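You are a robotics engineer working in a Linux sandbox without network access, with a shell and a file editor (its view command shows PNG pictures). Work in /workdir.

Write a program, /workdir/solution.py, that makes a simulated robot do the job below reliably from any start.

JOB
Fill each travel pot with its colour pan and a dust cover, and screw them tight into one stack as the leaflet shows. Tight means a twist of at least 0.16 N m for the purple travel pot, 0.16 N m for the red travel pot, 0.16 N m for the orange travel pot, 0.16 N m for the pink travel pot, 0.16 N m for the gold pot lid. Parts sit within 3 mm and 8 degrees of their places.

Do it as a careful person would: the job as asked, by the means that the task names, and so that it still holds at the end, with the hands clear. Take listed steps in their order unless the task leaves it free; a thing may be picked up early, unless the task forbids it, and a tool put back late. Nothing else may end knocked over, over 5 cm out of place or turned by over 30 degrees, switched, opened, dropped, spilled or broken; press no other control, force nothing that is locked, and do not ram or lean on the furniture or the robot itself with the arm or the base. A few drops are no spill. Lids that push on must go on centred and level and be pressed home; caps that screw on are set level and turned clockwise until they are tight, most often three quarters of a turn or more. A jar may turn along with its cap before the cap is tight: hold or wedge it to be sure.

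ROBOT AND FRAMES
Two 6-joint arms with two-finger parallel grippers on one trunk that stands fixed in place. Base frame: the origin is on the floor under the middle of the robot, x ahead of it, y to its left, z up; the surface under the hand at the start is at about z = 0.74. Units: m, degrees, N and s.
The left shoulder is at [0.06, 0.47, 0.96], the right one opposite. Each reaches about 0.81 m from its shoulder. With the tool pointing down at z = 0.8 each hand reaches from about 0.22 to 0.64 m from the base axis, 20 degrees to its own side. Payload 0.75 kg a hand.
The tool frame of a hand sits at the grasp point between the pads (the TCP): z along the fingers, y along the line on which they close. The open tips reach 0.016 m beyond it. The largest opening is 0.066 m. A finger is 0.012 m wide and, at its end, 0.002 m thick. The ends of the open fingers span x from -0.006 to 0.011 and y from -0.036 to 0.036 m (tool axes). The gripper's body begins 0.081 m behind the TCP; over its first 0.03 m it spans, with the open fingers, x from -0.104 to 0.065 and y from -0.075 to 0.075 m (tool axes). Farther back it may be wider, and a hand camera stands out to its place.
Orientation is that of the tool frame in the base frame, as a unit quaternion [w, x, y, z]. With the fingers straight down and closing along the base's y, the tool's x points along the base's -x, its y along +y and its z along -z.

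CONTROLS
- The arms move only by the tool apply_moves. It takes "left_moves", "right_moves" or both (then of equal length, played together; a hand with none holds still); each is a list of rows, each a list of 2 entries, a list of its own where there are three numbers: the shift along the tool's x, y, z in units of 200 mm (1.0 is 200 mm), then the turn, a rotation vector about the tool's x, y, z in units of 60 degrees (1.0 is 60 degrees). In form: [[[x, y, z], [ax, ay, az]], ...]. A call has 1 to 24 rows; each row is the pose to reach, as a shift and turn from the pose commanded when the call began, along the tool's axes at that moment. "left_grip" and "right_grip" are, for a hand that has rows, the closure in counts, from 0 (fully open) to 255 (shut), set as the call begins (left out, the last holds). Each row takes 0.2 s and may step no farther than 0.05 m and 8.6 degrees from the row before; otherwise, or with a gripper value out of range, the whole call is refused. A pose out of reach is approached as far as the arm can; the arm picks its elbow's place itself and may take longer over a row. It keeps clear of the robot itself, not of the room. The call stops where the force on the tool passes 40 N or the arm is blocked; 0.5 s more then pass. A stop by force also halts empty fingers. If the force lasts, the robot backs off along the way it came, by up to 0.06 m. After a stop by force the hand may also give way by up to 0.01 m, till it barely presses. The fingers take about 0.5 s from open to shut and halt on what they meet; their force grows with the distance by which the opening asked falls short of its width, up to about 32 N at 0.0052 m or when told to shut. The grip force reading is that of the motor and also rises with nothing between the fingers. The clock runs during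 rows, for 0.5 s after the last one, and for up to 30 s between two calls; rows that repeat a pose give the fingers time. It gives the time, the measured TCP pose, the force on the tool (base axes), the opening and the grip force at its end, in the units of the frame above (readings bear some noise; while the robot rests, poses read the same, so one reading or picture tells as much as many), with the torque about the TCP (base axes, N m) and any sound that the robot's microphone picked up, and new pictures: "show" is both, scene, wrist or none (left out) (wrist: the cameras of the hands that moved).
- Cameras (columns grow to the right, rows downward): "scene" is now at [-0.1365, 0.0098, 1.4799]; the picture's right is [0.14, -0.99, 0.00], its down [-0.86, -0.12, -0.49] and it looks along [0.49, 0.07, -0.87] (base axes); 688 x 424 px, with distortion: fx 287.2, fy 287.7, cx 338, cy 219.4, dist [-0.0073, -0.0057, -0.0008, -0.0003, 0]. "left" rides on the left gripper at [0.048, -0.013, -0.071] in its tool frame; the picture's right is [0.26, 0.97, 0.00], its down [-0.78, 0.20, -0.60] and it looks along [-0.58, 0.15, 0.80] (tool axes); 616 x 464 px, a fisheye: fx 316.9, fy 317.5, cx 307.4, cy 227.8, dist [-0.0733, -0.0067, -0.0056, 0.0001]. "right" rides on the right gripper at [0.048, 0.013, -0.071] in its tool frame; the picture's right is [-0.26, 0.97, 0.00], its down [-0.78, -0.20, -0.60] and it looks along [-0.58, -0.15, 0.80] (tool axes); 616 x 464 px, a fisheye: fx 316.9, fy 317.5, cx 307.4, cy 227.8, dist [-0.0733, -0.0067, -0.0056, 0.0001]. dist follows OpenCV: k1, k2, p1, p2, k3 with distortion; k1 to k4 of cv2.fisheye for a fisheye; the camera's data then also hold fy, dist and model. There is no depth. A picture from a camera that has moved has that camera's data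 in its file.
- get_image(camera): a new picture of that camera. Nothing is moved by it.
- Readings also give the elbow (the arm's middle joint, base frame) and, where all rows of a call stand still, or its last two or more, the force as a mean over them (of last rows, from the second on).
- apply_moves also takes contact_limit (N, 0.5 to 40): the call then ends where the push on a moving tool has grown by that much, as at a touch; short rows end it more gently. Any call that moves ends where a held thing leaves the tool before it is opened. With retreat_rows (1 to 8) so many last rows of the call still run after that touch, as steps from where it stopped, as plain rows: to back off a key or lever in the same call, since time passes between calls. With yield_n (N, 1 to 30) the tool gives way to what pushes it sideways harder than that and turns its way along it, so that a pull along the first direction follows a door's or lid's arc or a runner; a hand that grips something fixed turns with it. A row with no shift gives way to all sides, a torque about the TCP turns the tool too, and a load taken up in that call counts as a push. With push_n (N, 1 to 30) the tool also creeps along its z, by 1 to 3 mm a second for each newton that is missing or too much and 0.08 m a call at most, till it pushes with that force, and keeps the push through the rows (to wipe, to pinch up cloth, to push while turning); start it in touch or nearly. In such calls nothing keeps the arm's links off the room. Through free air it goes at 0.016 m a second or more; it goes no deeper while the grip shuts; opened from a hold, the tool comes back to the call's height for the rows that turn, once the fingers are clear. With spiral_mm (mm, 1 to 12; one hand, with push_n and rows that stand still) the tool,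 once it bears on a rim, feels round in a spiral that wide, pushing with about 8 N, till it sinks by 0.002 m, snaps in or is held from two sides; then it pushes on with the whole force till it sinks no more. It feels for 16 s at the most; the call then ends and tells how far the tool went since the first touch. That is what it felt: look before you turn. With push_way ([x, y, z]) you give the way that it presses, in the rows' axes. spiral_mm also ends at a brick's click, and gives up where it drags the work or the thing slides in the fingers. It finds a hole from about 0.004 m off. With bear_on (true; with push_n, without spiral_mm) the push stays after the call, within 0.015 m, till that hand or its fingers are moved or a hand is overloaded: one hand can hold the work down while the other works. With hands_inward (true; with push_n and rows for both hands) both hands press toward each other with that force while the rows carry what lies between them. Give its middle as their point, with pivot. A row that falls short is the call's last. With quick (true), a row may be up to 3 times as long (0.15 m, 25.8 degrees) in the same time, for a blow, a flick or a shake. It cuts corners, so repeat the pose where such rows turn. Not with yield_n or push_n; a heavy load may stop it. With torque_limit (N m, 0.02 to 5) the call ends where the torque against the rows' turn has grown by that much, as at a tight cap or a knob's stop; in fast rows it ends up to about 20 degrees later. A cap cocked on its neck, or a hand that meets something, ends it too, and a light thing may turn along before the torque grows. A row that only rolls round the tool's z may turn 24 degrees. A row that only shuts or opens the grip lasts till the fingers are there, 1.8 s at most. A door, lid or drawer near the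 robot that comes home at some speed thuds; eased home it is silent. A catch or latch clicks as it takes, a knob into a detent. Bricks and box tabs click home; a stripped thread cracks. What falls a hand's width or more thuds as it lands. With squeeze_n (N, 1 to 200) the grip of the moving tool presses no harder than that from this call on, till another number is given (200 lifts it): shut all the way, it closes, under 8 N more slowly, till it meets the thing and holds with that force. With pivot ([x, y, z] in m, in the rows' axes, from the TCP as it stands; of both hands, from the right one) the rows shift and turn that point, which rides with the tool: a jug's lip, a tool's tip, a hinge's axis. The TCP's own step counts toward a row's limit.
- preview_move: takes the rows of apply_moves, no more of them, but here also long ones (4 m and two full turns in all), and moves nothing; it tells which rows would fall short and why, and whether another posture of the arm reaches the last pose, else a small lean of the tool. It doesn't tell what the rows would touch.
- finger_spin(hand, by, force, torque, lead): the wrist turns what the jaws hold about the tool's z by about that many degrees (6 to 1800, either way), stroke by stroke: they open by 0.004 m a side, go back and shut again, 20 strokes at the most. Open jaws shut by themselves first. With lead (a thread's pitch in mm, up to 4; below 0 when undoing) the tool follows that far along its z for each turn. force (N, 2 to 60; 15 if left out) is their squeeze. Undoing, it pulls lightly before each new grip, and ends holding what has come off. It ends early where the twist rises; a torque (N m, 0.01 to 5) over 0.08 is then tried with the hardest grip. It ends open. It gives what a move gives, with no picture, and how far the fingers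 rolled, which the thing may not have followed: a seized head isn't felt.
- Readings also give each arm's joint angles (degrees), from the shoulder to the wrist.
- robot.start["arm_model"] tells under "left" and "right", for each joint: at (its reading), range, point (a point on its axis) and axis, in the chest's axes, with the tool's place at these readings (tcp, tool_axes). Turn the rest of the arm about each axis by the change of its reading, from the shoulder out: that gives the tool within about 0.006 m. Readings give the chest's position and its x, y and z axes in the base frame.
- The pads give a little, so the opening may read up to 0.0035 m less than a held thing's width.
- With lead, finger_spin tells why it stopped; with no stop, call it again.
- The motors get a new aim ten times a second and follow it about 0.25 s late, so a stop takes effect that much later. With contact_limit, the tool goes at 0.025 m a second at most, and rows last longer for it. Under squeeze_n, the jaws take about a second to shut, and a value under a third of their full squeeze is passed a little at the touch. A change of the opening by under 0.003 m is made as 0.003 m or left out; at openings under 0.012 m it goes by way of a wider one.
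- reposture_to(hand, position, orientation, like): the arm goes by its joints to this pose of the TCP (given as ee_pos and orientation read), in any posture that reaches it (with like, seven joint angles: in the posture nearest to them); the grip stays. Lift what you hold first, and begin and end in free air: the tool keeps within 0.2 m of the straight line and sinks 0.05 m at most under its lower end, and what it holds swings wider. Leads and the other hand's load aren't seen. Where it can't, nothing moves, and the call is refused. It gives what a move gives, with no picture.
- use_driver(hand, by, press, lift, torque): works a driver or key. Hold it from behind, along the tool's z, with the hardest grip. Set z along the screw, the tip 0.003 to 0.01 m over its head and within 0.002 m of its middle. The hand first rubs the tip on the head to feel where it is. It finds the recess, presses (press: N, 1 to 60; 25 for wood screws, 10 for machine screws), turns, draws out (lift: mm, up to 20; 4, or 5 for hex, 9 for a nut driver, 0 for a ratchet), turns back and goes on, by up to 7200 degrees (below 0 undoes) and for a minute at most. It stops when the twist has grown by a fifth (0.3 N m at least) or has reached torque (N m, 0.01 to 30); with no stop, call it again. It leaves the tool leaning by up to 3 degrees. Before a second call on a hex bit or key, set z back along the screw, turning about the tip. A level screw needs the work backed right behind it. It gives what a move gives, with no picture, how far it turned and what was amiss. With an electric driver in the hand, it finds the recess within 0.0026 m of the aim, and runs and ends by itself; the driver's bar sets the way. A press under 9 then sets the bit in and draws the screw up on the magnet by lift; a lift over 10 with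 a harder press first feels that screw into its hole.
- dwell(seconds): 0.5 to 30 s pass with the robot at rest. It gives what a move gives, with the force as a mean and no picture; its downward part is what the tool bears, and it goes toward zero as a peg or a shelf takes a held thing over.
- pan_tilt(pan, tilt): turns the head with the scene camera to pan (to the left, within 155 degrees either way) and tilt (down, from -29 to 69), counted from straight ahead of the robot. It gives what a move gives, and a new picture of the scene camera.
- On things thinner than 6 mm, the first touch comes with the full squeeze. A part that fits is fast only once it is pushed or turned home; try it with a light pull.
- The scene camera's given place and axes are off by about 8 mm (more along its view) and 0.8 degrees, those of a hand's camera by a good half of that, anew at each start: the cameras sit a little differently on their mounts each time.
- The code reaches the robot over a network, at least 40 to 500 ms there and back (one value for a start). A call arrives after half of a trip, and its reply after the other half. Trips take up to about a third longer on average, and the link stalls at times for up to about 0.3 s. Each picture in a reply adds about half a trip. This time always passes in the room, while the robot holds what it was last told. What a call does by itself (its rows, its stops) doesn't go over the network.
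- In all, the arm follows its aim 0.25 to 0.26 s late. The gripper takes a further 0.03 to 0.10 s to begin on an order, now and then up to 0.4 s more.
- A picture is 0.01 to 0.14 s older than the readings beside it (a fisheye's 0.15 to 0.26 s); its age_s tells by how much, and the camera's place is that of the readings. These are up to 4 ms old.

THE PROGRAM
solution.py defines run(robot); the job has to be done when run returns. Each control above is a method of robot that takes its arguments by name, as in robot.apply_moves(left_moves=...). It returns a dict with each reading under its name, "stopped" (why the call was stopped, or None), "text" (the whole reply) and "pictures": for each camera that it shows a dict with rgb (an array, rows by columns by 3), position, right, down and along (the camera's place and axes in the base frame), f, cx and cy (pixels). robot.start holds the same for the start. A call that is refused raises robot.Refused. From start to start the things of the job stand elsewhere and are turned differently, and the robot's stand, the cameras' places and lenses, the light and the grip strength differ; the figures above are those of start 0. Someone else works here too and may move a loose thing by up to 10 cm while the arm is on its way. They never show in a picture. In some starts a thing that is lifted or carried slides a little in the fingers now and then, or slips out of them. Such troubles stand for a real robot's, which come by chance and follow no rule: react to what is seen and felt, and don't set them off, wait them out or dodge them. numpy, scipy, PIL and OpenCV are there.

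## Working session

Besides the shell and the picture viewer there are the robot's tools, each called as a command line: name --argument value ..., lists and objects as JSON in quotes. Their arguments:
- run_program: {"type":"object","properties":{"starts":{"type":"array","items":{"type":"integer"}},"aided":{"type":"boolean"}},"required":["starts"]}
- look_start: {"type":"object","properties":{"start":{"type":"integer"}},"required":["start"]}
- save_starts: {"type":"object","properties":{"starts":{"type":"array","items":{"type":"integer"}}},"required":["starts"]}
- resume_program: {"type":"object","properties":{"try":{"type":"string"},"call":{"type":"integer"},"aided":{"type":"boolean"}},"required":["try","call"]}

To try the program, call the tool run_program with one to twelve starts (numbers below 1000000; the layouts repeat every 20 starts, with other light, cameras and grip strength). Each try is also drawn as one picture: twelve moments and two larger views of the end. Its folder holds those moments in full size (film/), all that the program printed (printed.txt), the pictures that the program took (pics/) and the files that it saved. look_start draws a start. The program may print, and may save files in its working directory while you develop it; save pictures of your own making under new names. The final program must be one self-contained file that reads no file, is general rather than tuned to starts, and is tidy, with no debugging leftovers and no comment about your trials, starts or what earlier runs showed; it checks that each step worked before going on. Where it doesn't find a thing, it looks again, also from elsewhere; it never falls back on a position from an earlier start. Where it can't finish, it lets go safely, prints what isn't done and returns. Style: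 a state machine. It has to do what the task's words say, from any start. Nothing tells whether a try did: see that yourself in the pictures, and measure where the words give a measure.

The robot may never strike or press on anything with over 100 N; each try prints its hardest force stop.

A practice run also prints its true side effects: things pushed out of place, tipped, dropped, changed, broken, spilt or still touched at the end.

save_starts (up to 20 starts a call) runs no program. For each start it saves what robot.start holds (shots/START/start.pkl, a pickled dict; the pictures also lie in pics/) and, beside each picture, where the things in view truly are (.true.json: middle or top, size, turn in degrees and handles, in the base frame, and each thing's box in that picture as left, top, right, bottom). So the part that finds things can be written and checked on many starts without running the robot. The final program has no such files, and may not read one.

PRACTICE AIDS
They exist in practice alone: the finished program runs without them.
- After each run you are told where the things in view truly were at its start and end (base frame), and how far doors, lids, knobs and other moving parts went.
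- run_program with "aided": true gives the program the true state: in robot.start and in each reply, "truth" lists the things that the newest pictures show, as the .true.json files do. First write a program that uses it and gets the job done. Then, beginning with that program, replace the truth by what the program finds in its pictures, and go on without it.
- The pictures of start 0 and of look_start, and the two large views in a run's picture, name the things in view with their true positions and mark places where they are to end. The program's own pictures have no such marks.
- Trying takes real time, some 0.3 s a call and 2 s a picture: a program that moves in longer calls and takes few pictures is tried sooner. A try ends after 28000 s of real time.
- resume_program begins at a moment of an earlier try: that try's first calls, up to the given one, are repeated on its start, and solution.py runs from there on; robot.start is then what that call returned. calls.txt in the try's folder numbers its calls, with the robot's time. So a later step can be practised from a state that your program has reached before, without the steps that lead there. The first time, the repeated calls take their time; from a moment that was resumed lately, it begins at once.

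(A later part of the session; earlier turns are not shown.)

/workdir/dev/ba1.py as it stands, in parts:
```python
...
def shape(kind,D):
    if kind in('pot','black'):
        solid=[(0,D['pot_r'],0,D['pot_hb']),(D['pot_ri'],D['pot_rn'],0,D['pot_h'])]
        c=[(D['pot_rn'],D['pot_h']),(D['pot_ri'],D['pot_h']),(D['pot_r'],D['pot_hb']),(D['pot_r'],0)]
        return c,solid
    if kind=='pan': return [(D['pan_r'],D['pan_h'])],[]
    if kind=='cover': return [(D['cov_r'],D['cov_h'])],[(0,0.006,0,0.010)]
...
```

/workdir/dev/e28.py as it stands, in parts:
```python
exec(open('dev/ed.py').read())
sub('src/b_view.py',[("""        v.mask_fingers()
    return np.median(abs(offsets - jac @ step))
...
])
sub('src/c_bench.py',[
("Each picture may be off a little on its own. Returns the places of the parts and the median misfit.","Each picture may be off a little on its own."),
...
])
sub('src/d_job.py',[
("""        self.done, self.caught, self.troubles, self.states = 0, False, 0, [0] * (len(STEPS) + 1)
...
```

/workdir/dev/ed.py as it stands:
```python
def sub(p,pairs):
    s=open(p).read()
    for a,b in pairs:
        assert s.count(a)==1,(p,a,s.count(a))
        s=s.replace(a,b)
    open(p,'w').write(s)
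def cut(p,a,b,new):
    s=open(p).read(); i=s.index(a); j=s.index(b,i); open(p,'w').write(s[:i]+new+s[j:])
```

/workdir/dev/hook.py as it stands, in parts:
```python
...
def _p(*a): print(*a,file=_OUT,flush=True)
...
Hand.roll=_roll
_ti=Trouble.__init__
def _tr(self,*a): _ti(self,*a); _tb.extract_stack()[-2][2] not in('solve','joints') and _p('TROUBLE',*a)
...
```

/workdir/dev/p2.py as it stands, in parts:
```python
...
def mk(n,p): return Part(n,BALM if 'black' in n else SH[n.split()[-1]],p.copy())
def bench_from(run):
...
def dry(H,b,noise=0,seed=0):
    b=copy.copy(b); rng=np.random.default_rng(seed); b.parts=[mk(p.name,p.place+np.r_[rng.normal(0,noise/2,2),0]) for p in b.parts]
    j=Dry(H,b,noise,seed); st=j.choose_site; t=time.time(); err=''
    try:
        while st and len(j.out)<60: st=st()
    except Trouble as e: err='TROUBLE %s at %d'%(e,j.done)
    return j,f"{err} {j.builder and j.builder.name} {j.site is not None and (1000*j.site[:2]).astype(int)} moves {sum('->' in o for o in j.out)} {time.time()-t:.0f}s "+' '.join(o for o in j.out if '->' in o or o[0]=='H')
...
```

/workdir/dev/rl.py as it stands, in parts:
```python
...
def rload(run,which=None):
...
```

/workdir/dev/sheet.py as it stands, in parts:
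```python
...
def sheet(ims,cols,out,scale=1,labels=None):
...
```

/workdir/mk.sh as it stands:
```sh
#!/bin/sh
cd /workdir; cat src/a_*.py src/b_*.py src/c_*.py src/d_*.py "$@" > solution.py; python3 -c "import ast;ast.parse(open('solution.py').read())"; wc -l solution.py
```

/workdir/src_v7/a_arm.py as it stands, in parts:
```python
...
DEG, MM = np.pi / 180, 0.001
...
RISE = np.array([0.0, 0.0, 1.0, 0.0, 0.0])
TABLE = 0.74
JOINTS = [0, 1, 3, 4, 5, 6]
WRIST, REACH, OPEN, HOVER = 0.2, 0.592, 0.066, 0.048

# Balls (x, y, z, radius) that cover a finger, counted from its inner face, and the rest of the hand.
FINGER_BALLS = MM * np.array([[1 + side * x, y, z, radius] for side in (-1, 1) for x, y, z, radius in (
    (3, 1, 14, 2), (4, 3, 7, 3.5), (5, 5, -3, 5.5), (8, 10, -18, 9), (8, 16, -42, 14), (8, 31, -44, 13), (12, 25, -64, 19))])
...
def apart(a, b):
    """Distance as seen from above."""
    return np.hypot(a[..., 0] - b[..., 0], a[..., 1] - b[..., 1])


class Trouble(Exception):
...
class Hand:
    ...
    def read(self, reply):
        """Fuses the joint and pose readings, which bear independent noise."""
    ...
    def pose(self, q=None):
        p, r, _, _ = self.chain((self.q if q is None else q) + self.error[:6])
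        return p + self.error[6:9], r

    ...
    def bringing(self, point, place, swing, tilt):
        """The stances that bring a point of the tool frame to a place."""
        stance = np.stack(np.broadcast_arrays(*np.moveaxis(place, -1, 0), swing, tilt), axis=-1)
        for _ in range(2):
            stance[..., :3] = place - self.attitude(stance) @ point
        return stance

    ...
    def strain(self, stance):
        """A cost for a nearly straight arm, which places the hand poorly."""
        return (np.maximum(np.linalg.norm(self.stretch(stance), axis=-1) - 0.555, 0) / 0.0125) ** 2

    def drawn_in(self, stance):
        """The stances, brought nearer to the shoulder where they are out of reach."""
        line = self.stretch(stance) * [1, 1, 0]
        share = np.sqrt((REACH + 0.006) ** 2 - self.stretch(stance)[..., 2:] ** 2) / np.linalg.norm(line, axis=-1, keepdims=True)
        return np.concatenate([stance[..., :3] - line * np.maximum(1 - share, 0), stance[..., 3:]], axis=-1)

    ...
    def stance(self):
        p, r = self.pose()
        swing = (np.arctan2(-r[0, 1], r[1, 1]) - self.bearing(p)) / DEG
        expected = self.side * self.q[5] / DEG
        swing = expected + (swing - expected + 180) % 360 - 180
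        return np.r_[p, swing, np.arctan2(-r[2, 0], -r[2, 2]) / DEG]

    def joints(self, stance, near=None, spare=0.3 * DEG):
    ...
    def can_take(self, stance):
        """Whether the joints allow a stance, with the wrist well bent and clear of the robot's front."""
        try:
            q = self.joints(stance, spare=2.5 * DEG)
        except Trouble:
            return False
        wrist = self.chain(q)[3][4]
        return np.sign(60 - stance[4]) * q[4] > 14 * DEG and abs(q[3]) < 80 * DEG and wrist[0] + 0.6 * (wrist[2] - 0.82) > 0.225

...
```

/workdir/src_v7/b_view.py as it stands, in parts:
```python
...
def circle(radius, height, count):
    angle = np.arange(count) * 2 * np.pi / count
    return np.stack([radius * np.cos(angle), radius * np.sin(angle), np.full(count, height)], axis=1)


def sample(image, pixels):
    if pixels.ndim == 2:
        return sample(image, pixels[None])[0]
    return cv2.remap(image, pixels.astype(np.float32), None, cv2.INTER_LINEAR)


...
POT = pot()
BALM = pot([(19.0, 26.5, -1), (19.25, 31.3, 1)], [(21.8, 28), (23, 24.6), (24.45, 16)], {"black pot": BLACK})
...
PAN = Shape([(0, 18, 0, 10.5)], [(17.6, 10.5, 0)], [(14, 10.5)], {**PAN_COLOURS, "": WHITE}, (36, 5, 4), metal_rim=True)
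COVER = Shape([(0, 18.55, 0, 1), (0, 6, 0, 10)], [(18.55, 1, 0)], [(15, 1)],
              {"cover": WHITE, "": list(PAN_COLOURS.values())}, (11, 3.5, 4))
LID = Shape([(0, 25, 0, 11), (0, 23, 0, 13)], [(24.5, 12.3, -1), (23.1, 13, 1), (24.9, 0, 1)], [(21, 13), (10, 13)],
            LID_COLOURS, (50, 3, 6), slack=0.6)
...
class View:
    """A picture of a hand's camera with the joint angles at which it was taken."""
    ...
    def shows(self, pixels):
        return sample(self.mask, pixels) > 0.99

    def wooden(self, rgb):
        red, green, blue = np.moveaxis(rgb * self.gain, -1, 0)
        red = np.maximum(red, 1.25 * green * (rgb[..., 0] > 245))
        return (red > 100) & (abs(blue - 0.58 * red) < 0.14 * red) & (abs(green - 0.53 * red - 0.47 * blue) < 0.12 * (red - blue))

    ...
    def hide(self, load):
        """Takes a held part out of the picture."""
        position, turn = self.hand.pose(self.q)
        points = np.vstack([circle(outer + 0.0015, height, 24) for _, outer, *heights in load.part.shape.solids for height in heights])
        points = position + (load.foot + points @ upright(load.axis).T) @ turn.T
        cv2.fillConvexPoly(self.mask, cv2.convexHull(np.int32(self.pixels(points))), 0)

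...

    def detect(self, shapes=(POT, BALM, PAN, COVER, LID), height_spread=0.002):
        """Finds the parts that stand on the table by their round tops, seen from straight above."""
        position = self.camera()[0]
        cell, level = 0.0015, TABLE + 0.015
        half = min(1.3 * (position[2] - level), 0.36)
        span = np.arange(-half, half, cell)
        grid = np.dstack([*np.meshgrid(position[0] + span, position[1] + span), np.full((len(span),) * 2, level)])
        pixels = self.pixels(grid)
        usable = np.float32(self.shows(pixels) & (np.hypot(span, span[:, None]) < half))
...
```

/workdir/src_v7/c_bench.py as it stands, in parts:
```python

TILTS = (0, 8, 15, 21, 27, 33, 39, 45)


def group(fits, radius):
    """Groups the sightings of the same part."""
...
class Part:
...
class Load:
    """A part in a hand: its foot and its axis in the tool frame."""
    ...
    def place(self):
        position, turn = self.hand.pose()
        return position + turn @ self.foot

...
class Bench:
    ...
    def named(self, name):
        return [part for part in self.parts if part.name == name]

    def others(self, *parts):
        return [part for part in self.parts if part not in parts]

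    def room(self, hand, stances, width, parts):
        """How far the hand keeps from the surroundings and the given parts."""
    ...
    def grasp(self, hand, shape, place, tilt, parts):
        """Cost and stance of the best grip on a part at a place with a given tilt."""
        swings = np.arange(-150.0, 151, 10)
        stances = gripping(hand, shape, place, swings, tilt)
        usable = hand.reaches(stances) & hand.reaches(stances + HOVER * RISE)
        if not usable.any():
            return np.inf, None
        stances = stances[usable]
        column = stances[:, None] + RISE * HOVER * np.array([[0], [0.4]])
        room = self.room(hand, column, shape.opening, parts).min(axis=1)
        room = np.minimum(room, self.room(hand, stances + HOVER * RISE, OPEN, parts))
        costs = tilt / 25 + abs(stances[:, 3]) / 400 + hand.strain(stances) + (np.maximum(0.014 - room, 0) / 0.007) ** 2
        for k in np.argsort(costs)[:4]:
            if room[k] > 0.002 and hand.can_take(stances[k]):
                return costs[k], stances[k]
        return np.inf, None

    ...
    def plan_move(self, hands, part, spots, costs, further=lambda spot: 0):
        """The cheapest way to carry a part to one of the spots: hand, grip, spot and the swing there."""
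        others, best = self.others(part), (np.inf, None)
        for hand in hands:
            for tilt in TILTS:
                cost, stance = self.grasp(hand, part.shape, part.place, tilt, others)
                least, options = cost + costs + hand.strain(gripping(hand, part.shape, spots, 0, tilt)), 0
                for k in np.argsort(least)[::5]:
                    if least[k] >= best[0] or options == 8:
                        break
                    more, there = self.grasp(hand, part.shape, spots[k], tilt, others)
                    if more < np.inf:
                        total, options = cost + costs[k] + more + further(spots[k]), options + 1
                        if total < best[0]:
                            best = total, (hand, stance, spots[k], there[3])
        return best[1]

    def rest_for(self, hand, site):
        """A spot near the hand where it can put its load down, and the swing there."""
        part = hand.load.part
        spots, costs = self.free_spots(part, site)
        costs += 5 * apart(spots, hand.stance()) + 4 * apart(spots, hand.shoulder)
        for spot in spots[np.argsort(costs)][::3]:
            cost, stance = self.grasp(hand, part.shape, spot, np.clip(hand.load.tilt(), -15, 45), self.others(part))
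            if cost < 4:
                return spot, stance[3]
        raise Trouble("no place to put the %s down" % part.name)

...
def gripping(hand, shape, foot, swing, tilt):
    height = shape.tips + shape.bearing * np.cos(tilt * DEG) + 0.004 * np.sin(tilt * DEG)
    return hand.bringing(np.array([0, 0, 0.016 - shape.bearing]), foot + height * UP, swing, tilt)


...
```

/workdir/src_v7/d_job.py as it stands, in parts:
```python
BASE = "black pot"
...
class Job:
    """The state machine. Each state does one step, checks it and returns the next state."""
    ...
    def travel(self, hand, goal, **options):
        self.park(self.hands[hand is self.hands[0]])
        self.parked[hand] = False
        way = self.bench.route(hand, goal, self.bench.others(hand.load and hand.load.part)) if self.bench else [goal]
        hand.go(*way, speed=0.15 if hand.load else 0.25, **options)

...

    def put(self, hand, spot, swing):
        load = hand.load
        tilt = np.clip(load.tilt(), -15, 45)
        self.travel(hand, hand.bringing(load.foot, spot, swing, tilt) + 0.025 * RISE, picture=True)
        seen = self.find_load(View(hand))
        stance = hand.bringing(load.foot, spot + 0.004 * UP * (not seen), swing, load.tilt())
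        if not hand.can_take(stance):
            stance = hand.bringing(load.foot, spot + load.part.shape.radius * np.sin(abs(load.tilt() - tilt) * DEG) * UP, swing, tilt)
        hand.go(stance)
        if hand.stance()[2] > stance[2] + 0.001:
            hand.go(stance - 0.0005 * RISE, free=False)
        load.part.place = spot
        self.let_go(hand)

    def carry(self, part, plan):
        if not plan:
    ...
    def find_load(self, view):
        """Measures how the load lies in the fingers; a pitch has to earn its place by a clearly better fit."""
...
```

```bash
cd /workdir; python3 - <<'E'
exec(open('dev/ed.py').read())
sub('src/a_arm.py',[
("WRIST, REACH, OPEN, HOVER = 0.2, 0.592, 0.066, 0.048\n",
 "WRIST, REACH, OPEN, HOVER = 0.2, 0.592, 0.066, 0.048\n# Tilts of a grip from above; one beyond SLANT is the last resort at the end of the reach.\nTILTS, SLANT = (0, 8, 15, 21, 27, 33, 39, 45, 52), 45\n"),
("""        try:
            q = self.joints(stance, spare=2.5 * DEG)
""","""        spare, bend = (0.5, 8) if SLANT < stance[4] < 60 else (2.5, 14)
        try:
            q = self.joints(stance, spare=spare * DEG)
"""),
("q[4] > 14 * DEG and","q[4] > bend * DEG and"),
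])
sub('src/b_view.py',[
("""    def detect(self,""",'''    def bare(self, place, radius):
        """Whether only wood is seen around a place."""
        pixels = self.pixels(place + np.vstack([circle(ring, 0, int(1500 * ring)) for ring in np.arange(0.003, radius, 0.004)]))
        return (self.shows(pixels) & ~self.wooden(sample(self.image, pixels))).mean() < 0.025

    def detect(self,'''),
])
sub('src/c_bench.py',[
("\nTILTS = (0, 8, 15, 21, 27, 33, 39, 45)\n\n",""),
("""        costs = tilt / 25 + abs(stances[:, 3]) / 400 + hand.strain(stances) + (np.maximum(0.014 - room, 0) / 0.007) ** 2
""","""        costs = tilt / 25 + 6 * (tilt > SLANT) + abs(stances[:, 3]) / 400
        costs += hand.strain(stances) + (np.maximum(0.014 - room, 0) / 0.007) ** 2
"""),
("self.grasp(hand, part.shape, spots[k], tilt, others)","self.grasp(hand, part.shape, spots[k], min(tilt, SLANT), others)"),
("hand.strain(gripping(hand, part.shape, spots, 0, tilt)), 0","hand.strain(gripping(hand, part.shape, spots, 0, min(tilt, SLANT))), 0"),
("np.clip(hand.load.tilt(), -15, 45)","np.clip(hand.load.tilt(), -15, SLANT)"),
])
sub('src/d_job.py',[
("""    def put(self, hand, spot, swing):
        load = hand.load
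        tilt = np.clip(load.tilt(), -15, 45)
        self.travel(hand, hand.bringing(load.foot, spot, swing, tilt) + 0.025 * RISE, picture=True)
        seen = self.find_load(View(hand))
""",'''    def put(self, hand, spot, swing):
        """Looks past the load whether the spot is still free, and sets it down there."""
        bench, load = self.bench, hand.load
        tilt = np.clip(load.tilt(), -15, SLANT)
        aside = hand.drawn_in(hand.bringing(load.foot + [0.036, 0, 0.06], spot, swing, tilt))
        above = hand.bringing(load.foot, spot, swing, tilt) + 0.025 * RISE
        self.travel(hand, aside if bench.room(hand, aside, hand.width, bench.others(load.part)) > 0.008 else above, picture=True)
        view = View(hand)
        seen = self.find_load(view)
        view.hide(load)
        if seen and not view.bare(spot, load.part.shape.radius + 0.006):
            bench.spots = bench.spots[apart(bench.spots, spot) > 0.04]
            raise Trouble("something lies where the %s was to go" % load.part.name)
        self.travel(hand, hand.bringing(load.foot, spot, swing, tilt) + 0.025 * RISE)
'''),
])
E
sed -n 1,6p src/c_bench.py | cat -A | cut -c1-80; tail -3 src/b_view.py; ./mk.sh; cat dev/p3.py; cat dev/inj1.py
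```

```text
$
$
def group(fits, radius):$
    """Groups the sightings of the same part."""$
    groups = []$
    for fit in sorted(fits, key=lambda f: -f.support):$
    hand.error[9:], hand.finger_fit = error, (error, normal)
    for v in views:
        v.mask_fingers()
1444 solution.py
exec(open('dev/p2.py').read().split("if __name__=='__main__' and len(sys.argv)>1")[0])
runs=sorted(r+'/' for r in os.listdir('runs') if r[:3] in('023','024'))
a,n=int(sys.argv[1]),int(sys.argv[2])
for r in runs[a::2]:
    H,b,D=bench_from(r)
    for seed in range(n):
        j,s=dry(H,b,0.003*(seed>0),seed); print(r,s[:230],flush=True)


# ---- aim errors put in to exercise the recovery
_L0=LANDINGS.copy(); _seen=set()
def _once(k):
    if k in _seen: return False
    _seen.add(k); return True
_so=Job.set_on
def _set_on(self):
    global LANDINGS
    LANDINGS=_L0.copy()
    if self.done==0 and self.landings==0: LANDINGS[0]=[0.003,0,0]
    if self.done==3 and self.landings<3: LANDINGS[:]=[[0.0022,0,0],[0,0.0025,0],[0.0015,-0.0015,0]]
    if self.done==6 and self.landings==0: LANDINGS[0]=[-0.003,0,0]
    if self.done==9 and self.landings==0: LANDINGS[0]=[0,-0.0025,0]
    if self.done==12 and self.landings<2: LANDINGS[:2]=[[0.002,0.0015,0],[-0.001,-0.0025,0]]
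    return _so(self)
Job.set_on=_set_on
```

```bash
cd /workdir; python3 - <<'E'
exec(open('dev/ed.py').read())
sub('src/d_job.py',[("        self.travel(hand, hand.bringing(load.foot, spot, swing, tilt) + 0.025 * RISE)\n","        self.travel(hand, above)\n")])
E
cat > dev/p5.py <<'E'
exec(open('dev/p2.py').read().split("if __name__=='__main__' and len(sys.argv)>1")[0])
runs=sorted(r+'/' for r in os.listdir('runs') if r[:3] in('023','024'))
a=int(sys.argv[1]); rng=np.random.default_rng(a)
for r in runs[a::2]:
    H,b,D=bench_from(r)
    for t in range(2):
        b2=copy.copy(b); b2.parts=[mk(p.name,p.place) for p in b.parts]
        dd=lambda p:min(apart(p,h.shoulder) for h in H.values())
        for _ in range(4000):
            part=b2.parts[rng.integers(len(b2.parts))] if t else b2.named(BASE)[0] if _<500 else b2.parts[rng.integers(len(b2.parts))]
            an=rng.uniform(0,7); p=part.place+rng.uniform(.04,.1)*np.array([np.cos(an),np.sin(an),0])
            if 0.716<dd(p)<0.731 and apart(b.spots,p).min()<0.012 and all(apart(p,o.place)>o.shape.radius+part.shape.radius+0.012 for o in b2.others(part)): break
        else: continue
        part.place=p
        j,s=dry(H,b2); print(r,part.name,p[:2].round(3),'d %.3f'%dd(p),s[:60],'|',[o for o in j.out if part.name in o and '->' in o],flush=True)
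E
(python3 dev/p5.py 0 > /tmp/p5a.txt 2>&1 &  python3 dev/p5.py 1 > /tmp/p5b.txt 2>&1; wait); cat /tmp/p5a.txt /tmp/p5b.txt | cut -c1-330
```

```text
023_start10/ pink pot [0.71 0.17] d 0.721  right [410 -49] moves 7 5s r:cover@0/0->[320  20] r:black p | ['l:pink pot@0/52->[310 -79]']
023_start10/ pink pot [0.72 0.16] d 0.729  right [410 -49] moves 7 5s r:cover@0/0->[320  20] r:black p | ['l:pink pot@0/52->[310 -79]']
023_start12/ purple pan [0.61 0.  ] d 0.722  left [339 180] moves 5 2s l:cover@0/0->[480 170] l:black po | ['l:purple pan@0/45->[540 250]']
023_start12/ purple pan [0.61 0.01] d 0.719  left [339 180] moves 5 2s l:cover@0/0->[480 170] l:black po | ['l:purple pan@0/45->[540 250]']
023_start14/ cover [ 0.65 -0.06] d 0.721  right [ 350 -159] moves 7 2s r:black pot@0/15->[ 350 -159]  | ['l:cover@0/15->[380  20]', 'r:cover@0/45->[ 500 -149]']
023_start14/ lid [0.64 0.03] d 0.729  right [ 350 -159] moves 7 2s r:black pot@0/15->[ 350 -159]  | ['l:lid@0/52->[470 -89]']
023_start6/ orange pan [0.62 0.02] d 0.722  left [370  60] moves 7 5s l:black pot@0/0->[370  60] H0.82  | ['l:orange pan@0/45->[470 100]']
023_start6/ orange pan [0.65 0.03] d 0.731  left [370  60] moves 7 5s l:black pot@0/0->[370  60] H0.82  | ['l:orange pan@0/52->[410 260]']
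024_start0/ red pan [0.6 0. ] d 0.717  right [ 450 -129] moves 8 2s r:cover@0/0->[ 540 -189] r:bla | ['l:red pan@0/45->[290  40]']
024_start0/ red pan [0.61 0.  ] d 0.719  right [ 450 -129] moves 8 2s r:cover@0/0->[ 540 -189] r:bla | ['l:red pan@0/45->[290  40]']
024_start16/ orange pan [0.63 0.02] d 0.724  left [370  50] moves 11 5s l:pink pot@0/0->[480 170] l:blac | ['l:orange pan@0/45->[550 220]']
024_start16/ orange pan [0.63 0.02] d 0.726  left [370  50] moves 11 5s l:pink pot@0/0->[480 170] l:blac | ['l:orange pan@0/45->[550 220]']
024_start18/ cover [0.62 0.02] d 0.720  left [350 100] moves 4 3s l:purple pan@0/0->[339   0] l:bla | ['l:cover@0/45->[510 100]']
024_start18/ red pan [0.61 0.01] d 0.723  left [350 100] moves 4 3s l:purple pan@0/0->[339   0] l:bla | ['l:red pan@0/45->[470  60]']
024_start2/ cover [ 0.63 -0.01] d 0.729  left [330 200] moves 10 4s l:pink pot@0/0->[350  10] r:blac | ['r:cover@0/21->[440  30]', 'r:cover@0/52->[430  50]', 'r:cover@-120/8->[330 -19]']
024_start2/ cover [0.62 0.  ] d 0.727  left [330 200] moves 10 4s l:pink pot@0/0->[350  10] r:blac | ['r:cover@0/21->[440  30]', 'l:cover@0/45->[470  60]', 'r:cover@-120/8->[330 -19]']
024_start4/ orange pot [ 0.62 -0.01] d 0.723  right [370 -49] moves 8 4s r:cover@0/0->[ 440 -229] r:black | ['r:orange pot@-10/52->[470 -99]']
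024_start4/ orange pot [0.62 0.01] d 0.728  right [370 -49] moves 9 4s r:cover@0/0->[ 440 -229] r:black | ['l:orange pot@0/52->[480 -29]', 'r:orange pot@0/15->[ 470 -129]']
024_start7/ orange pot [0.66 0.09] d 0.716  right [420 -79] moves 8 3s r:cover@0/0->[ 320 -219] r:black | ['l:orange pot@0/45->[310 -89]']
024_start7/ orange pot [0.62 0.01] d 0.725  right [420 -79] moves 8 3s r:cover@0/0->[ 320 -219] r:black | ['l:orange pot@0/52->[ 339 -139]']
023_start11/ black pot [ 0.68 -0.09] d 0.726  right [ 339 -189] moves 8 2s r:black pot@0/52->[ 520 -159]  | ['r:black pot@0/52->[ 520 -159]', 'r:black pot@0/0->[ 339 -189]']
023_start11/ black pot [ 0.61 -0.01] d 0.717  right [ 339 -189] moves 8 2s r:black pot@0/45->[ 520 -159]  | ['r:black pot@0/45->[ 520 -159]', 'r:black pot@0/0->[ 339 -189]']
023_start13/ lid [ 0.63 -0.04] d 0.717  right [380 -59] moves 7 5s r:pink pot@0/0->[310  20] r:blac | ['r:lid@0/45->[ 480 -109]']
023_start13/ orange pot [0.63 0.02] d 0.723  right [380 -59] moves 7 5s r:pink pot@0/0->[310  20] r:blac | ['l:orange pot@10/52->[ 310 -159]']
023_start15/ purple pan [ 0.6 -0. ] d 0.717  right [ 339 -159] moves 8 2s r:cover@0/0->[ 480 -279] r:bla | ['r:purple pan@0/45->[ 480 -109]']
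023_start15/ purple pan [ 0.6 -0. ] d 0.716  right [ 339 -159] moves 8 2s r:cover@0/0->[ 480 -279] r:bla | ['r:purple pan@0/45->[ 480 -109]']
023_start8/ pink pot [ 0.62 -0.01] d 0.722  right [ 380 -149] moves 6 2s r:purple pan@0/0->[ 480 -189]  | ['r:pink pot@0/52->[ 520 -159]']
023_start8/ pink pot [0.61 0.  ] d 0.720  right [ 380 -149] moves 6 2s r:purple pan@0/0->[ 480 -189]  | ['r:pink pot@0/52->[ 520 -159]']
024_start1/ cover [ 0.7  -0.13] d 0.726  right [ 339 -139] moves 6 3s r:black pot@0/0->[ 339 -139] H | ['r:cover@0/33->[ 510 -149]', 'r:cover@0/52->[ 470 -159]']
024_start1/ purple pan [0.65 0.05] d 0.725  right [ 339 -139] moves 6 3s r:black pot@0/0->[ 339 -139] H | ['l:purple pan@0/52->[ 459 -129]']
024_start17/ lid [0.61 0.01] d 0.722  right [370 -29] moves 6 6s r:black pot@0/8->[370 -29] r:pur | ['l:lid@10/52->[ 330 -159]']
024_start17/ lid [0.67 0.07] d 0.726  right [370 -29] moves 6 5s r:black pot@0/8->[370 -29] r:pur | ['l:lid@0/52->[ 330 -159]']
024_start19/ cover [ 0.62 -0.01] d 0.720  right [370 -29] moves 8 5s r:black pot@0/0->[370 -29] l:pur | ['r:cover@0/45->[ 550 -229]']
024_start19/ cover [ 0.67 -0.08] d 0.727  right [370 -29] moves 8 4s r:black pot@0/0->[370 -29] l:pur | ['r:cover@0/52->[ 560 -259]']
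024_start3/ red pot [ 0.64 -0.03] d 0.722  right [450 -89] moves 4 3s r:red pot@10/52->[ 560 -269] r:b | ['r:red pot@10/52->[ 560 -269]']
024_start3/ red pot [0.62 0.01] d 0.720  right [450 -89] moves 4 3s l:red pot@0/45->[330 -99] r:blac | ['l:red pot@0/45->[330 -99]']
024_start5/ pink pot [0.64 0.04] d 0.718  right [450 -89] moves 6 3s r:black pot@0/15->[450 -89] r:pu | ['l:pink pot@-10/52->[ 350 -109]']
024_start5/ cover [ 0.64 -0.04] d 0.723  right [450 -89] moves 6 3s r:cover@10/52->[ 560 -229] l:pin | ['r:cover@10/52->[ 560 -229]']
024_start9/ cover [ 0.68 -0.11] d 0.721  right [ 380 -169] moves 12 7s r:lid@0/0->[ 480 -209] r:red  | ['r:cover@0/39->[410 -49]', 'r:cover@0/45->[ 590 -229]', 'l:cover@-10/45->[440 -69]']
024_start9/ cover [0.62 0.01] d 0.724  right [ 380 -169] moves 12 6s r:lid@0/0->[ 480 -209] r:red  | ['r:cover@0/33->[ 570 -189]', 'l:cover@0/45->[440 -79]', 'l:cover@-10/45->[440 -69]']
```

```bash
cd /workdir; ls runs/040_start81011/pics | grep png | head -30 | tr '\n' ' '; sed -n 18,45p runs/040_start81011/calls.txt; ./mk.sh dev/hook.py
```

```text
000_left.png 000_right.png 000_scene.png 003_left.png 005_left.png 006_left.png 007_left.png 010_left.png 013_right.png 015_right.png 016_right.png 017_right.png 020_right.png 022_right.png 029_left.png 030_left.png 032_left.png 033_left.png 036_left.png 039_right.png 041_right.png 042_right.png 043_right.png 046_right.png 053_left.png 055_left.png 056_left.png 057_left.png 060_left.png 063_right.png 18 66.8 s apply_moves
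19 67.5 s reposture_to
20 72.8 s apply_moves
21 75.5 s apply_moves
22 78.0 s apply_moves
23 80.5 s apply_moves
24 84.5 s apply_moves
25 88.1 s apply_moves
26 91.3 s apply_moves
27 95.7 s apply_moves
28 98.5 s apply_moves
29 100.9 s apply_moves
30 103.4 s apply_moves
31 107.4 s apply_moves
32 110.9 s apply_moves
33 114.0 s apply_moves
34 117.8 s apply_moves
35 119.6 s apply_moves
36 120.4 s reposture_to
37 124.8 s apply_moves
38 127.5 s apply_moves
39 130.0 s apply_moves
40 132.4 s apply_moves
41 136.4 s apply_moves
42 140.1 s apply_moves
43 143.3 s apply_moves
44 147.8 s apply_moves
45 150.6 s apply_moves
1523 solution.py
```

resume_program --try "040_start81011" --call 27 --aided true

```text
start 81011: the program crashed; ended at 96 s after 0 calls; force stops 0; side effects: none; picture: runs/042_start81011/film.png
truly, at the start (base frame, m): black balm pot middle [0.611, -0.08, 0.756], turned 53.0 degrees; purple colour pan middle [0.447, -0.147, 0.745], turned -80.0 degrees; dust cover middle [0.595, 0.043, 0.745], turned 125.0 degrees; red colour pan middle [0.489, 0.054, 0.745], turned -95.0 degrees; dust cover middle [0.454, -0.214, 0.745], turned -136.0 degrees; orange colour pan middle [0.334, -0.081, 0.745], turned 141.0 degrees; dust cover middle [0.589, -0.186, 0.745], turned 27.0 degrees; pink colour pan middle [0.352, -0.273, 0.745], turned 73.0 degrees; dust cover middle [0.559, -0.267, 0.745], turned -178.0 degrees; purple travel pot middle [0.478, -0.301, 0.756], turned -169.0 degrees; red travel pot middle [0.393, 0.031, 0.756], turned -12.0 degrees; orange travel pot middle [0.477, -0.029, 0.756], turned -83.0 degrees; pink travel pot middle [0.373, 0.14, 0.756], turned -65.0 degrees; gold pot lid middle [0.472, 0.128, 0.746], turned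 81.0 degrees; micellar water bottle middle [0.378, -0.42, 0.791], turned -90.0 degrees; white bottle cap middle [0.448, -0.42, 0.749], turned -90.0 degrees
truly, at the end (base frame, m): black balm pot middle [0.657, -0.052, 0.756], turned 50.0 degrees; purple colour pan middle [0.447, -0.147, 0.745], turned -80.0 degrees; dust cover middle [0.595, 0.043, 0.745], turned 125.0 degrees; red colour pan middle [0.489, 0.054, 0.745], turned -95.0 degrees; dust cover middle [0.454, -0.214, 0.745], turned -136.0 degrees; orange colour pan middle [0.334, -0.081, 0.745], turned 141.0 degrees; dust cover middle [0.589, -0.186, 0.745], turned 27.0 degrees; pink colour pan middle [0.352, -0.273, 0.745], turned 73.0 degrees; dust cover middle [0.559, -0.267, 0.745], turned -178.0 degrees; purple travel pot middle [0.478, -0.301, 0.756], turned -169.0 degrees; red travel pot middle [0.393, 0.031, 0.756], turned -12.0 degrees; orange travel pot middle [0.477, -0.029, 0.756], turned -83.0 degrees; pink travel pot middle [0.373, 0.14, 0.756], turned -65.0 degrees; gold pot lid middle [0.472, 0.128, 0.746], turned 81.0 degrees; micellar water bottle middle [0.378, -0.42, 0.791], turned -90.0 degrees; white bottle cap middle [0.448, -0.42, 0.749], turned -90.0 degrees
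ERR KeyError('left') (94, '__init__')
Traceback (most recent call last):
  File "solution.py", line 1521, in run
    print('done',_J[0].done,'calls',_N[0],'views',len(_LOG),'real %.0f'%(_t.time()-t))
                 ^^^^^^^^^^
AttributeError: 'NoneType' object has no attribute 'done'
```

```bash
cd /workdir; cat > dev/res.py <<'E'


# ---- a resumed start has no pictures
_run2=run
def run(robot):
    robot.start.setdefault('pictures',{})
    for n in('left','right'):
        robot.start['pictures'][n]=robot.get_image(camera=n)['pictures'][n]
    _run2(robot)
E
./mk.sh dev/hook.py dev/res.py
```

```text
1532 solution.py
```

resume_program --try "040_start81011" --call 27 --aided true

```text
start 81011: the program ran to its end; ended at 1048 s after 496 calls; force stops 0; side effects: none; picture: runs/043_start81011/film.png
truly, at the start (base frame, m): black balm pot middle [0.611, -0.08, 0.756], turned 53.0 degrees; purple colour pan middle [0.447, -0.147, 0.745], turned -80.0 degrees; dust cover middle [0.595, 0.043, 0.745], turned 125.0 degrees; red colour pan middle [0.489, 0.054, 0.745], turned -95.0 degrees; dust cover middle [0.454, -0.214, 0.745], turned -136.0 degrees; orange colour pan middle [0.334, -0.081, 0.745], turned 141.0 degrees; dust cover middle [0.589, -0.186, 0.745], turned 27.0 degrees; pink colour pan middle [0.352, -0.273, 0.745], turned 73.0 degrees; dust cover middle [0.559, -0.267, 0.745], turned -178.0 degrees; purple travel pot middle [0.478, -0.301, 0.756], turned -169.0 degrees; red travel pot middle [0.393, 0.031, 0.756], turned -12.0 degrees; orange travel pot middle [0.477, -0.029, 0.756], turned -83.0 degrees; pink travel pot middle [0.373, 0.14, 0.756], turned -65.0 degrees; gold pot lid middle [0.472, 0.128, 0.746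], turned 81.0 degrees; micellar water bottle middle [0.378, -0.42, 0.791], turned -90.0 degrees; white bottle cap middle [0.448, -0.42, 0.749], turned -90.0 degrees
truly, at the end (base frame, m): black balm pot middle [0.34, -0.193, 0.756], turned -41.0 degrees; purple travel pot middle [0.34, -0.193, 0.781], turned 152.0 degrees; red travel pot middle [0.34, -0.193, 0.806], turned -81.0 degrees; orange travel pot middle [0.34, -0.193, 0.831], turned -128.0 degrees; pink travel pot middle [0.34, -0.193, 0.857], turned -134.0 degrees; gold pot lid middle [0.34, -0.193, 0.872], turned 10.0 degrees; micellar water bottle middle [0.378, -0.42, 0.791], turned -90.0 degrees; white bottle cap middle [0.448, -0.42, 0.749], turned -90.0 degrees; cotton pad jar middle [0.528, -0.415, 0.773], turned -90.0 degrees; pink lip cream middle [0.513, 0.555, 0.773], turned -98.0 degrees; toss basket middle [0.558, 0.435, 0.768], turned -90.0 degrees; bamboo caddy middle [0.478, -0.575, 0.756], turned -90.0 degrees; purple lip cream middle [0.513, 0.62, 0.773], turned -88.0 degrees; brown lip cream middle [0.588, 0.555, 0.789], turned -83.0 degrees
The stack is filled and tight.
done 13 calls 494 views 69 real 1561
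```

```bash
cd /workdir; grep -n "PICK\|PUT" runs/043_start81011/trace.txt | head -30; awk '/^CHOOSE_SITE/{f=1} f{print; n++} n>60{exit}' runs/043_start81011/trace.txt | cut -c1-170
cat > dev/w2.py <<'E'
exec(open('dev/rl.py').read().split("if __name__")[0])
ims=[];lab=[]
for r in sys.argv[1:]:
    H,V=rload(r,lambda k,v:v['tag']=='put')
    for k,v in V.items(): ims.append(cv2.resize(cv2.cvtColor(v.rgb,cv2.COLOR_RGB2BGR),None,fx=.6,fy=.6,interpolation=cv2.INTER_AREA)); lab.append(f'{r[-7:]} {k}')
sheet(ims[:20],5,'view/a.png',1,lab)
E
python3 dev/w2.py 043_start81011/
```

```text
43:PICK 0 right black pot real 73
54:PUT 0 right real 95
67:PICK 0 right black pot real 112
77:PUT 0 right real 124
91:PICK 0 right purple pot real 138
204:PICK 1 right purple pan real 288
240:PICK 2 right cover real 322
273:PICK 3 left red pot real 350
287:PUT 3 left real 368
300:PICK 3 right red pot real 384
408:PICK 4 left red pan real 553
420:PUT 4 left real 570
435:PICK 4 right red pan real 586
473:PICK 5 right cover real 623
506:PICK 6 right orange pot real 653
522:PUT 6 right real 669
535:PICK 6 right orange pot real 684
644:PICK 7 right orange pan real 850
685:PICK 8 right cover real 895
724:PICK 9 left pink pot real 934
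742:PUT 9 left real 957
755:PICK 9 right pink pot real 976
858:PICK 10 right pink pan real 1176
900:PICK 11 left cover real 1225
928:PUT 11 left real 1268
941:PICK 11 right cover real 1282
981:PICK 12 left lid real 1323
999:PUT 12 left real 1342
1012:PICK 12 right lid real 1358
CHOOSE_SITE 0  real 73
site [ 0.34 -0.19  0.74] right
CLEAR_SITE 0  real 73
STAGE 0 black pot real 73
PICK 0 right black pot real 73
  #16 152.6 r st [541.2  -47.74 842.38 -36.01  32.22] w 65.9 F [2.2, 1.8, 3.6] M [-0.09, 0.18, -0.13]  
  #17 155.6 r st [657.32 -54.7  805.93   0.03  52.23] w 65.9 F [6.0, 4.4, -1.1] M [-0.1, 0.17, -0.01]  
     miss [ 1.41 -1.17  0.93  0.03  0.23] lag [ 0.09  0.03 -0.01  0.28  0.17 -0.18]
   view 12 right 
   find_part: support 0.93 [657.84 -50.58 739.55] moved [-0.65  1.14 -0.45]
  #18 157.8 r st [655.33 -52.06 757.76  -0.04  51.94] w 65.9 F [7.3, 5.1, -1.6] M [-0.11, 0.2, -0.03]  
     miss [ 0.07  0.34  0.98 -0.04 -0.06] lag [-0.01  0.05  0.11 -0.12 -0.2   0.04]
  #19 159.3 r st [655.67 -52.29 757.85  -0.03  52.02] w 48.3 F [7.6, 6.0, 0.1] M [-0.14, 0.21, -0.01]  
  #20 161.1 r st [654.79 -52.83 780.66  -0.05  51.82] w 48.3 F [5.7, 4.8, -2.6] M [-0.18, 0.19, 0.06]  
     miss [-0.88 -0.54 -2.19 -0.03 -0.2 ] lag [ 0.01 -0.04 -0.2   0.02  0.07 -0.06]
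PUT 0 right real 95
  #21 165.1 r st [ 503.97 -150.25  826.36  -70.02   44.68] w 48.3 F [1.4, 1.6, -2.5] M [-0.09, -0.06, 0.01]  
     miss [-1.57 -0.11  0.19 -0.02 -0.32] lag [-0.03  0.27 -0.39 -0.23  0.19  0.02]
   view 13 right 
   held: support 1.00 foot [12.51 -0.17 13.29] d [-0.04 -0.17 -0.01] axis [-44.79   0.47] was [-45.16  -0.07]
  #22 167.2 r st [ 519.33 -159.57  782.09  -69.97   44.72] w 48.3 F [1.3, 3.5, -3.1] M [-0.16, 0.01, -0.11]  
     miss [-0.25  0.12 -1.2   0.03 -0.28] lag [ 0.04 -0.07  0.05 -0.22  0.11  0.21]
  #23 169.0 r st [ 517.62 -157.99  758.59  -69.95   51.32] w 48.3 F [-0.8, -2.5, -0.8] M [0.21, 0.02, 0.17]  
     miss [-0.38  0.37  0.52  0.05 -0.1 ] lag [-0.03  0.18 -0.23  0.01  0.19 -0.11]
  #24 169.9 r st [ 517.48 -157.82  758.19  -69.99   51.18] w 64.3 F [3.0, 3.0, -2.7] M [-0.21, -0.1, -0.14]  
  #25 171.9 r st [ 516.75 -158.04  806.32  -69.88   50.93] w 64.3 F [0.0, 0.1, -0.7] M [-0.03, 0.02, -0.06]  
     miss [-0.73 -0.21  0.13  0.11 -0.25] lag [ 0.01  0.24 -0.34 -0.12  0.27  0.02]
CLEAR_SITE 0  real 111
PICK 0 right black pot real 112
  #26 177.0 r st [ 519.36 -160.77  808.03   -0.03   -0.03] w 64.3 F [-5.5, -3.7, -0.1] M [0.01, -0.09, 0.01]  
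     miss [-0.64 -0.77  0.03 -0.03 -0.03] lag [-0.04  0.19 -0.37  0.21  0.15 -0.17]
   view 14 right 
   find_part: support 0.86 [ 519.72 -160.04  740.3 ] moved [-0.28 -0.04  0.3 ]
  #27 179.1 r st [ 520.33 -159.54  760.39    0.26    0.  ] w 64.3 F [-1.9, -0.9, -2.1] M [0.2, -0.17, -0.01]  
     miss [0.61 0.5  0.24 0.26 0.  ] lag [-0.03 -0.14  0.37  0.06 -0.18  0.24]
  #28 180.6 r st [ 520.35 -159.54  760.46    0.35    0.01] w 49.0 F [4.9, 3.3, -0.1] M [-0.12, 0.07, 0.02]  
  #29 182.3 r st [ 520.83 -159.11  785.75    0.55    0.17] w 49.0 F [2.3, 3.6, -1.8] M [-0.07, -0.05, 0.05]  
     miss [0.48 0.44 0.29 0.2  0.17] lag [-0.01  0.01  0.03  0.05  0.11  0.17]
PUT 0 right real 124
  #30 185.1 r st [ 365.61 -164.05  819.85    0.26    0.04] w 49.0 F [-1.6, -1.6, -2.3] M [0.21, -0.16, -0.02]  
     miss [-0.41 -0.09 -0.46  0.26  0.04] lag [-0.01  0.02 -0.13 -0.05  0.15  0.29]
   view 15 right 
   held: support 0.87 foot [ 0.65 -0.02 20.72] d [-0.16 -0.02  0.41] axis [0.34 0.05] was [-0.01 -0.05]
  #31 187.2 r st [ 341.49 -188.83  784.23    0.26   -0.07] w 49.0 F [4.4, 5.2, -2.9] M [-0.13, 0.05, 0.08]  
     miss [ 0.92  0.6  -1.08  0.26 -0.07] lag [ 0.06 -0.3   0.27 -0.06 -0.06  0.32]
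  #32 189.0 r st [ 341.31 -189.27  761.08    0.2     0.08] w 49.0 F [0.1, -0.2, -2.1] M [0.15, -0.16, 0.05]  
     miss [0.86 0.25 0.35 0.2  0.08] lag [-0.02 -0.01  0.12  0.25 -0.03 -0.08]
  #33 189.8 r st [ 341.18 -189.4   761.18    0.2     0.02] w 65.0 F [-0.8, -0.2, -2.1] M [0.15, -0.21, 0.01]  
  #34 191.8 r st [ 341.11 -191.06  808.81    0.47   -0.31] w 65.0 F [2.0, 1.5, -2.0] M [-0.15, 0.24, -0.08]  
     miss [-0.07 -1.66 -0.37  0.27 -0.32] lag [ 0.11 -0.03 -0.03  0.14 -0.22  0.12]
CLEAR_SITE 0  real 138
FETCH 0  real 138
PICK 0 right purple pot real 138
  #35 194.6 r st [ 479.25 -301.78  807.64   -0.01   -0.01] w 65.0 F [-2.4, -1.0, -0.9] M [0.0, -0.1, 0.04]  
     miss [-0.01 -1.43 -0.36 -0.01 -0.01] lag [ 0.16  0.03 -0.14 -0.06  0.1   0.05]
   view 16 right black pot [ 340 -192  756] t0 y-10
   find_part: support 0.94 [ 478.91 -300.23  740.02] moved [-0.36  0.11  0.02]
  #36 196.7 r st [ 478.41 -301.82  759.25   -0.02   -0.19] w 65.0 F [-0.8, -0.9, -2.1] M [0.13, -0.1, -0.04]  
     miss [-0.5  -1.59 -0.76 -0.02 -0.19] lag [ 0.05 -0.04 -0.1   0.34 -0.03 -0.36]
  #37 198.0 r st [ 480.04 -300.56  759.95    0.19    0.26] w 65.0 F [4.1, 0.9, -2.3] M [-0.08, 0.06, 0.01]  
     miss [ 1.13 -0.33 -0.07  0.19  0.26] lag [ 0.04 -0.01  0.01  0.15  0.26  0.04]
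```

View /workdir/view/a.png

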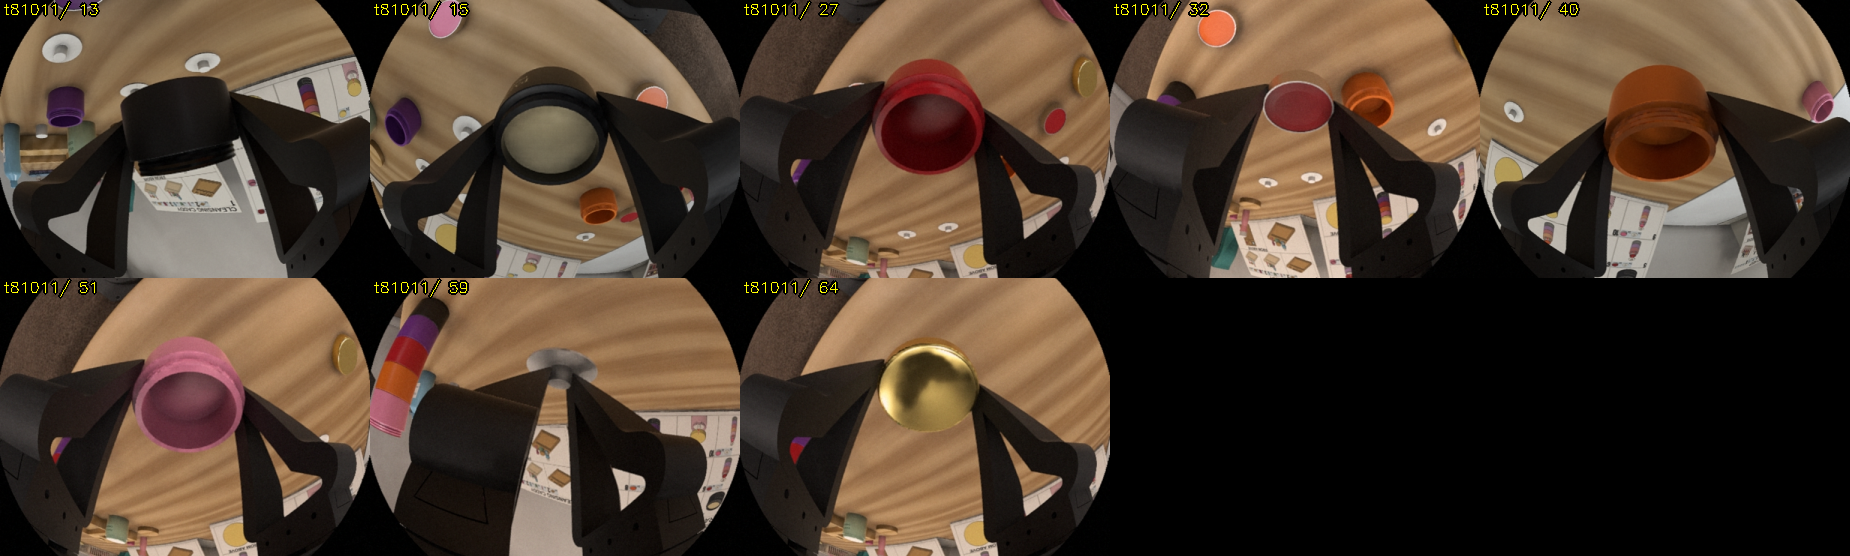

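```bash
cd /workdir; cat > dev/w2.py <<'E'
exec(open('dev/rl.py').read().split("if __name__")[0])
ims=[];lab=[]
for r in sys.argv[1:]:
    H,V=rload(r,lambda k,v:v['tag']=='put')
    for k,v in V.items():
        L=v.log; ld=Load.__new__(Load); nm=L['load'][0]; ld.part=Part(nm,BALM if 'black' in nm else {'pot':POT,'pan':PAN,'cover':COVER,'lid':LID}[nm.split()[-1]],None); ld.foot,ld.axis=L['load'][1:]; v.hide(ld)
        p,R=v.hand.pose(v.q); s=p+R@(ld.foot+[.036,0,.06]); s[2]=TABLE; s=L.get('spot',s)
        px=v.pixels(s+np.vstack([circle(q,0,int(1500*q)) for q in np.arange(.003,ld.part.shape.radius+.006,.004)])); sh=v.shows(px); w=v.wooden(sample(v.image,px))
        im=cv2.cvtColor(v.rgb,cv2.COLOR_RGB2BGR)
        for u,a,b in zip(px,sh,w): cv2.circle(im,tuple(np.int32(u).tolist()),2,(255,0,0) if not a else (0,255,0) if b else (0,0,255),-1)
        ims.append(cv2.resize(im[:300],None,fx=.6,fy=.6,interpolation=cv2.INTER_AREA)); lab.append(f'{r[-7:]} {k} vis {sh.mean():.2f} bad {(sh&~w).mean():.3f}')
sheet(ims[:30],5,'view/a.png',1,lab)
E
python3 dev/w2.py 043_start81011/
python3 - <<'E'
exec(open('/workdir/dev/ed.py').read())
sub('/workdir/dev/hook.py',[("_ti=Trouble.__init__","""_vb=View.bare
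def _bare(self,place,radius):
    px=self.pixels(place+np.vstack([circle(q,0,int(1500*q)) for q in np.arange(.003,radius,.004)])); sh=self.shows(px); w=self.wooden(sample(self.image,px))
    _LOG[-1]['spot']=place.copy(); _p('   BARE vis %.2f bad %.3f'%(sh.mean(),(sh&~w).mean())); return _vb(self,place,radius)
View.bare=_bare
_ti=Trouble.__init__""")])
E
cat > dev/inj4.py <<'E'


# ---- the map is falsified: a part's entry is taken elsewhere, and its true place is chosen as the spot
_left=[3]; _rng=np.random.default_rng(1)
_ca=Job.carry
def _carry(self,part,plan):
    b=self.bench
    if plan and _left[0] and self.states[self.done]<12:
        hand,stance,spot,swing=plan
        for o in sorted(b.others(part,self.stack),key=lambda o:apart(o.place,spot)):
            if apart(o.place,self.site)<0.12 or o.name==BASE: continue
            a=_rng.uniform(0,7); s=o.place+_rng.uniform(0.01,o.shape.radius+part.shape.radius-0.006)*np.array([np.cos(a),np.sin(a),0])
            c,there=b.grasp(hand,part.shape,s,min(stance[4],SLANT),b.others(part,o))
            if c<4 and all(apart(s,q.place)>0.06 for q in b.others(part,o)):
                _p('INJECT',o.name,o.place,'spot',s); o.place=np.array([0.9,0.9,TABLE]); plan=hand,stance,s,there[3]; _left[0]-=1; break
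    return _ca(self,part,plan)
Job.carry=_carry
E
./mk.sh dev/hook.py dev/inj4.py
```

```text
1545 solution.py
```

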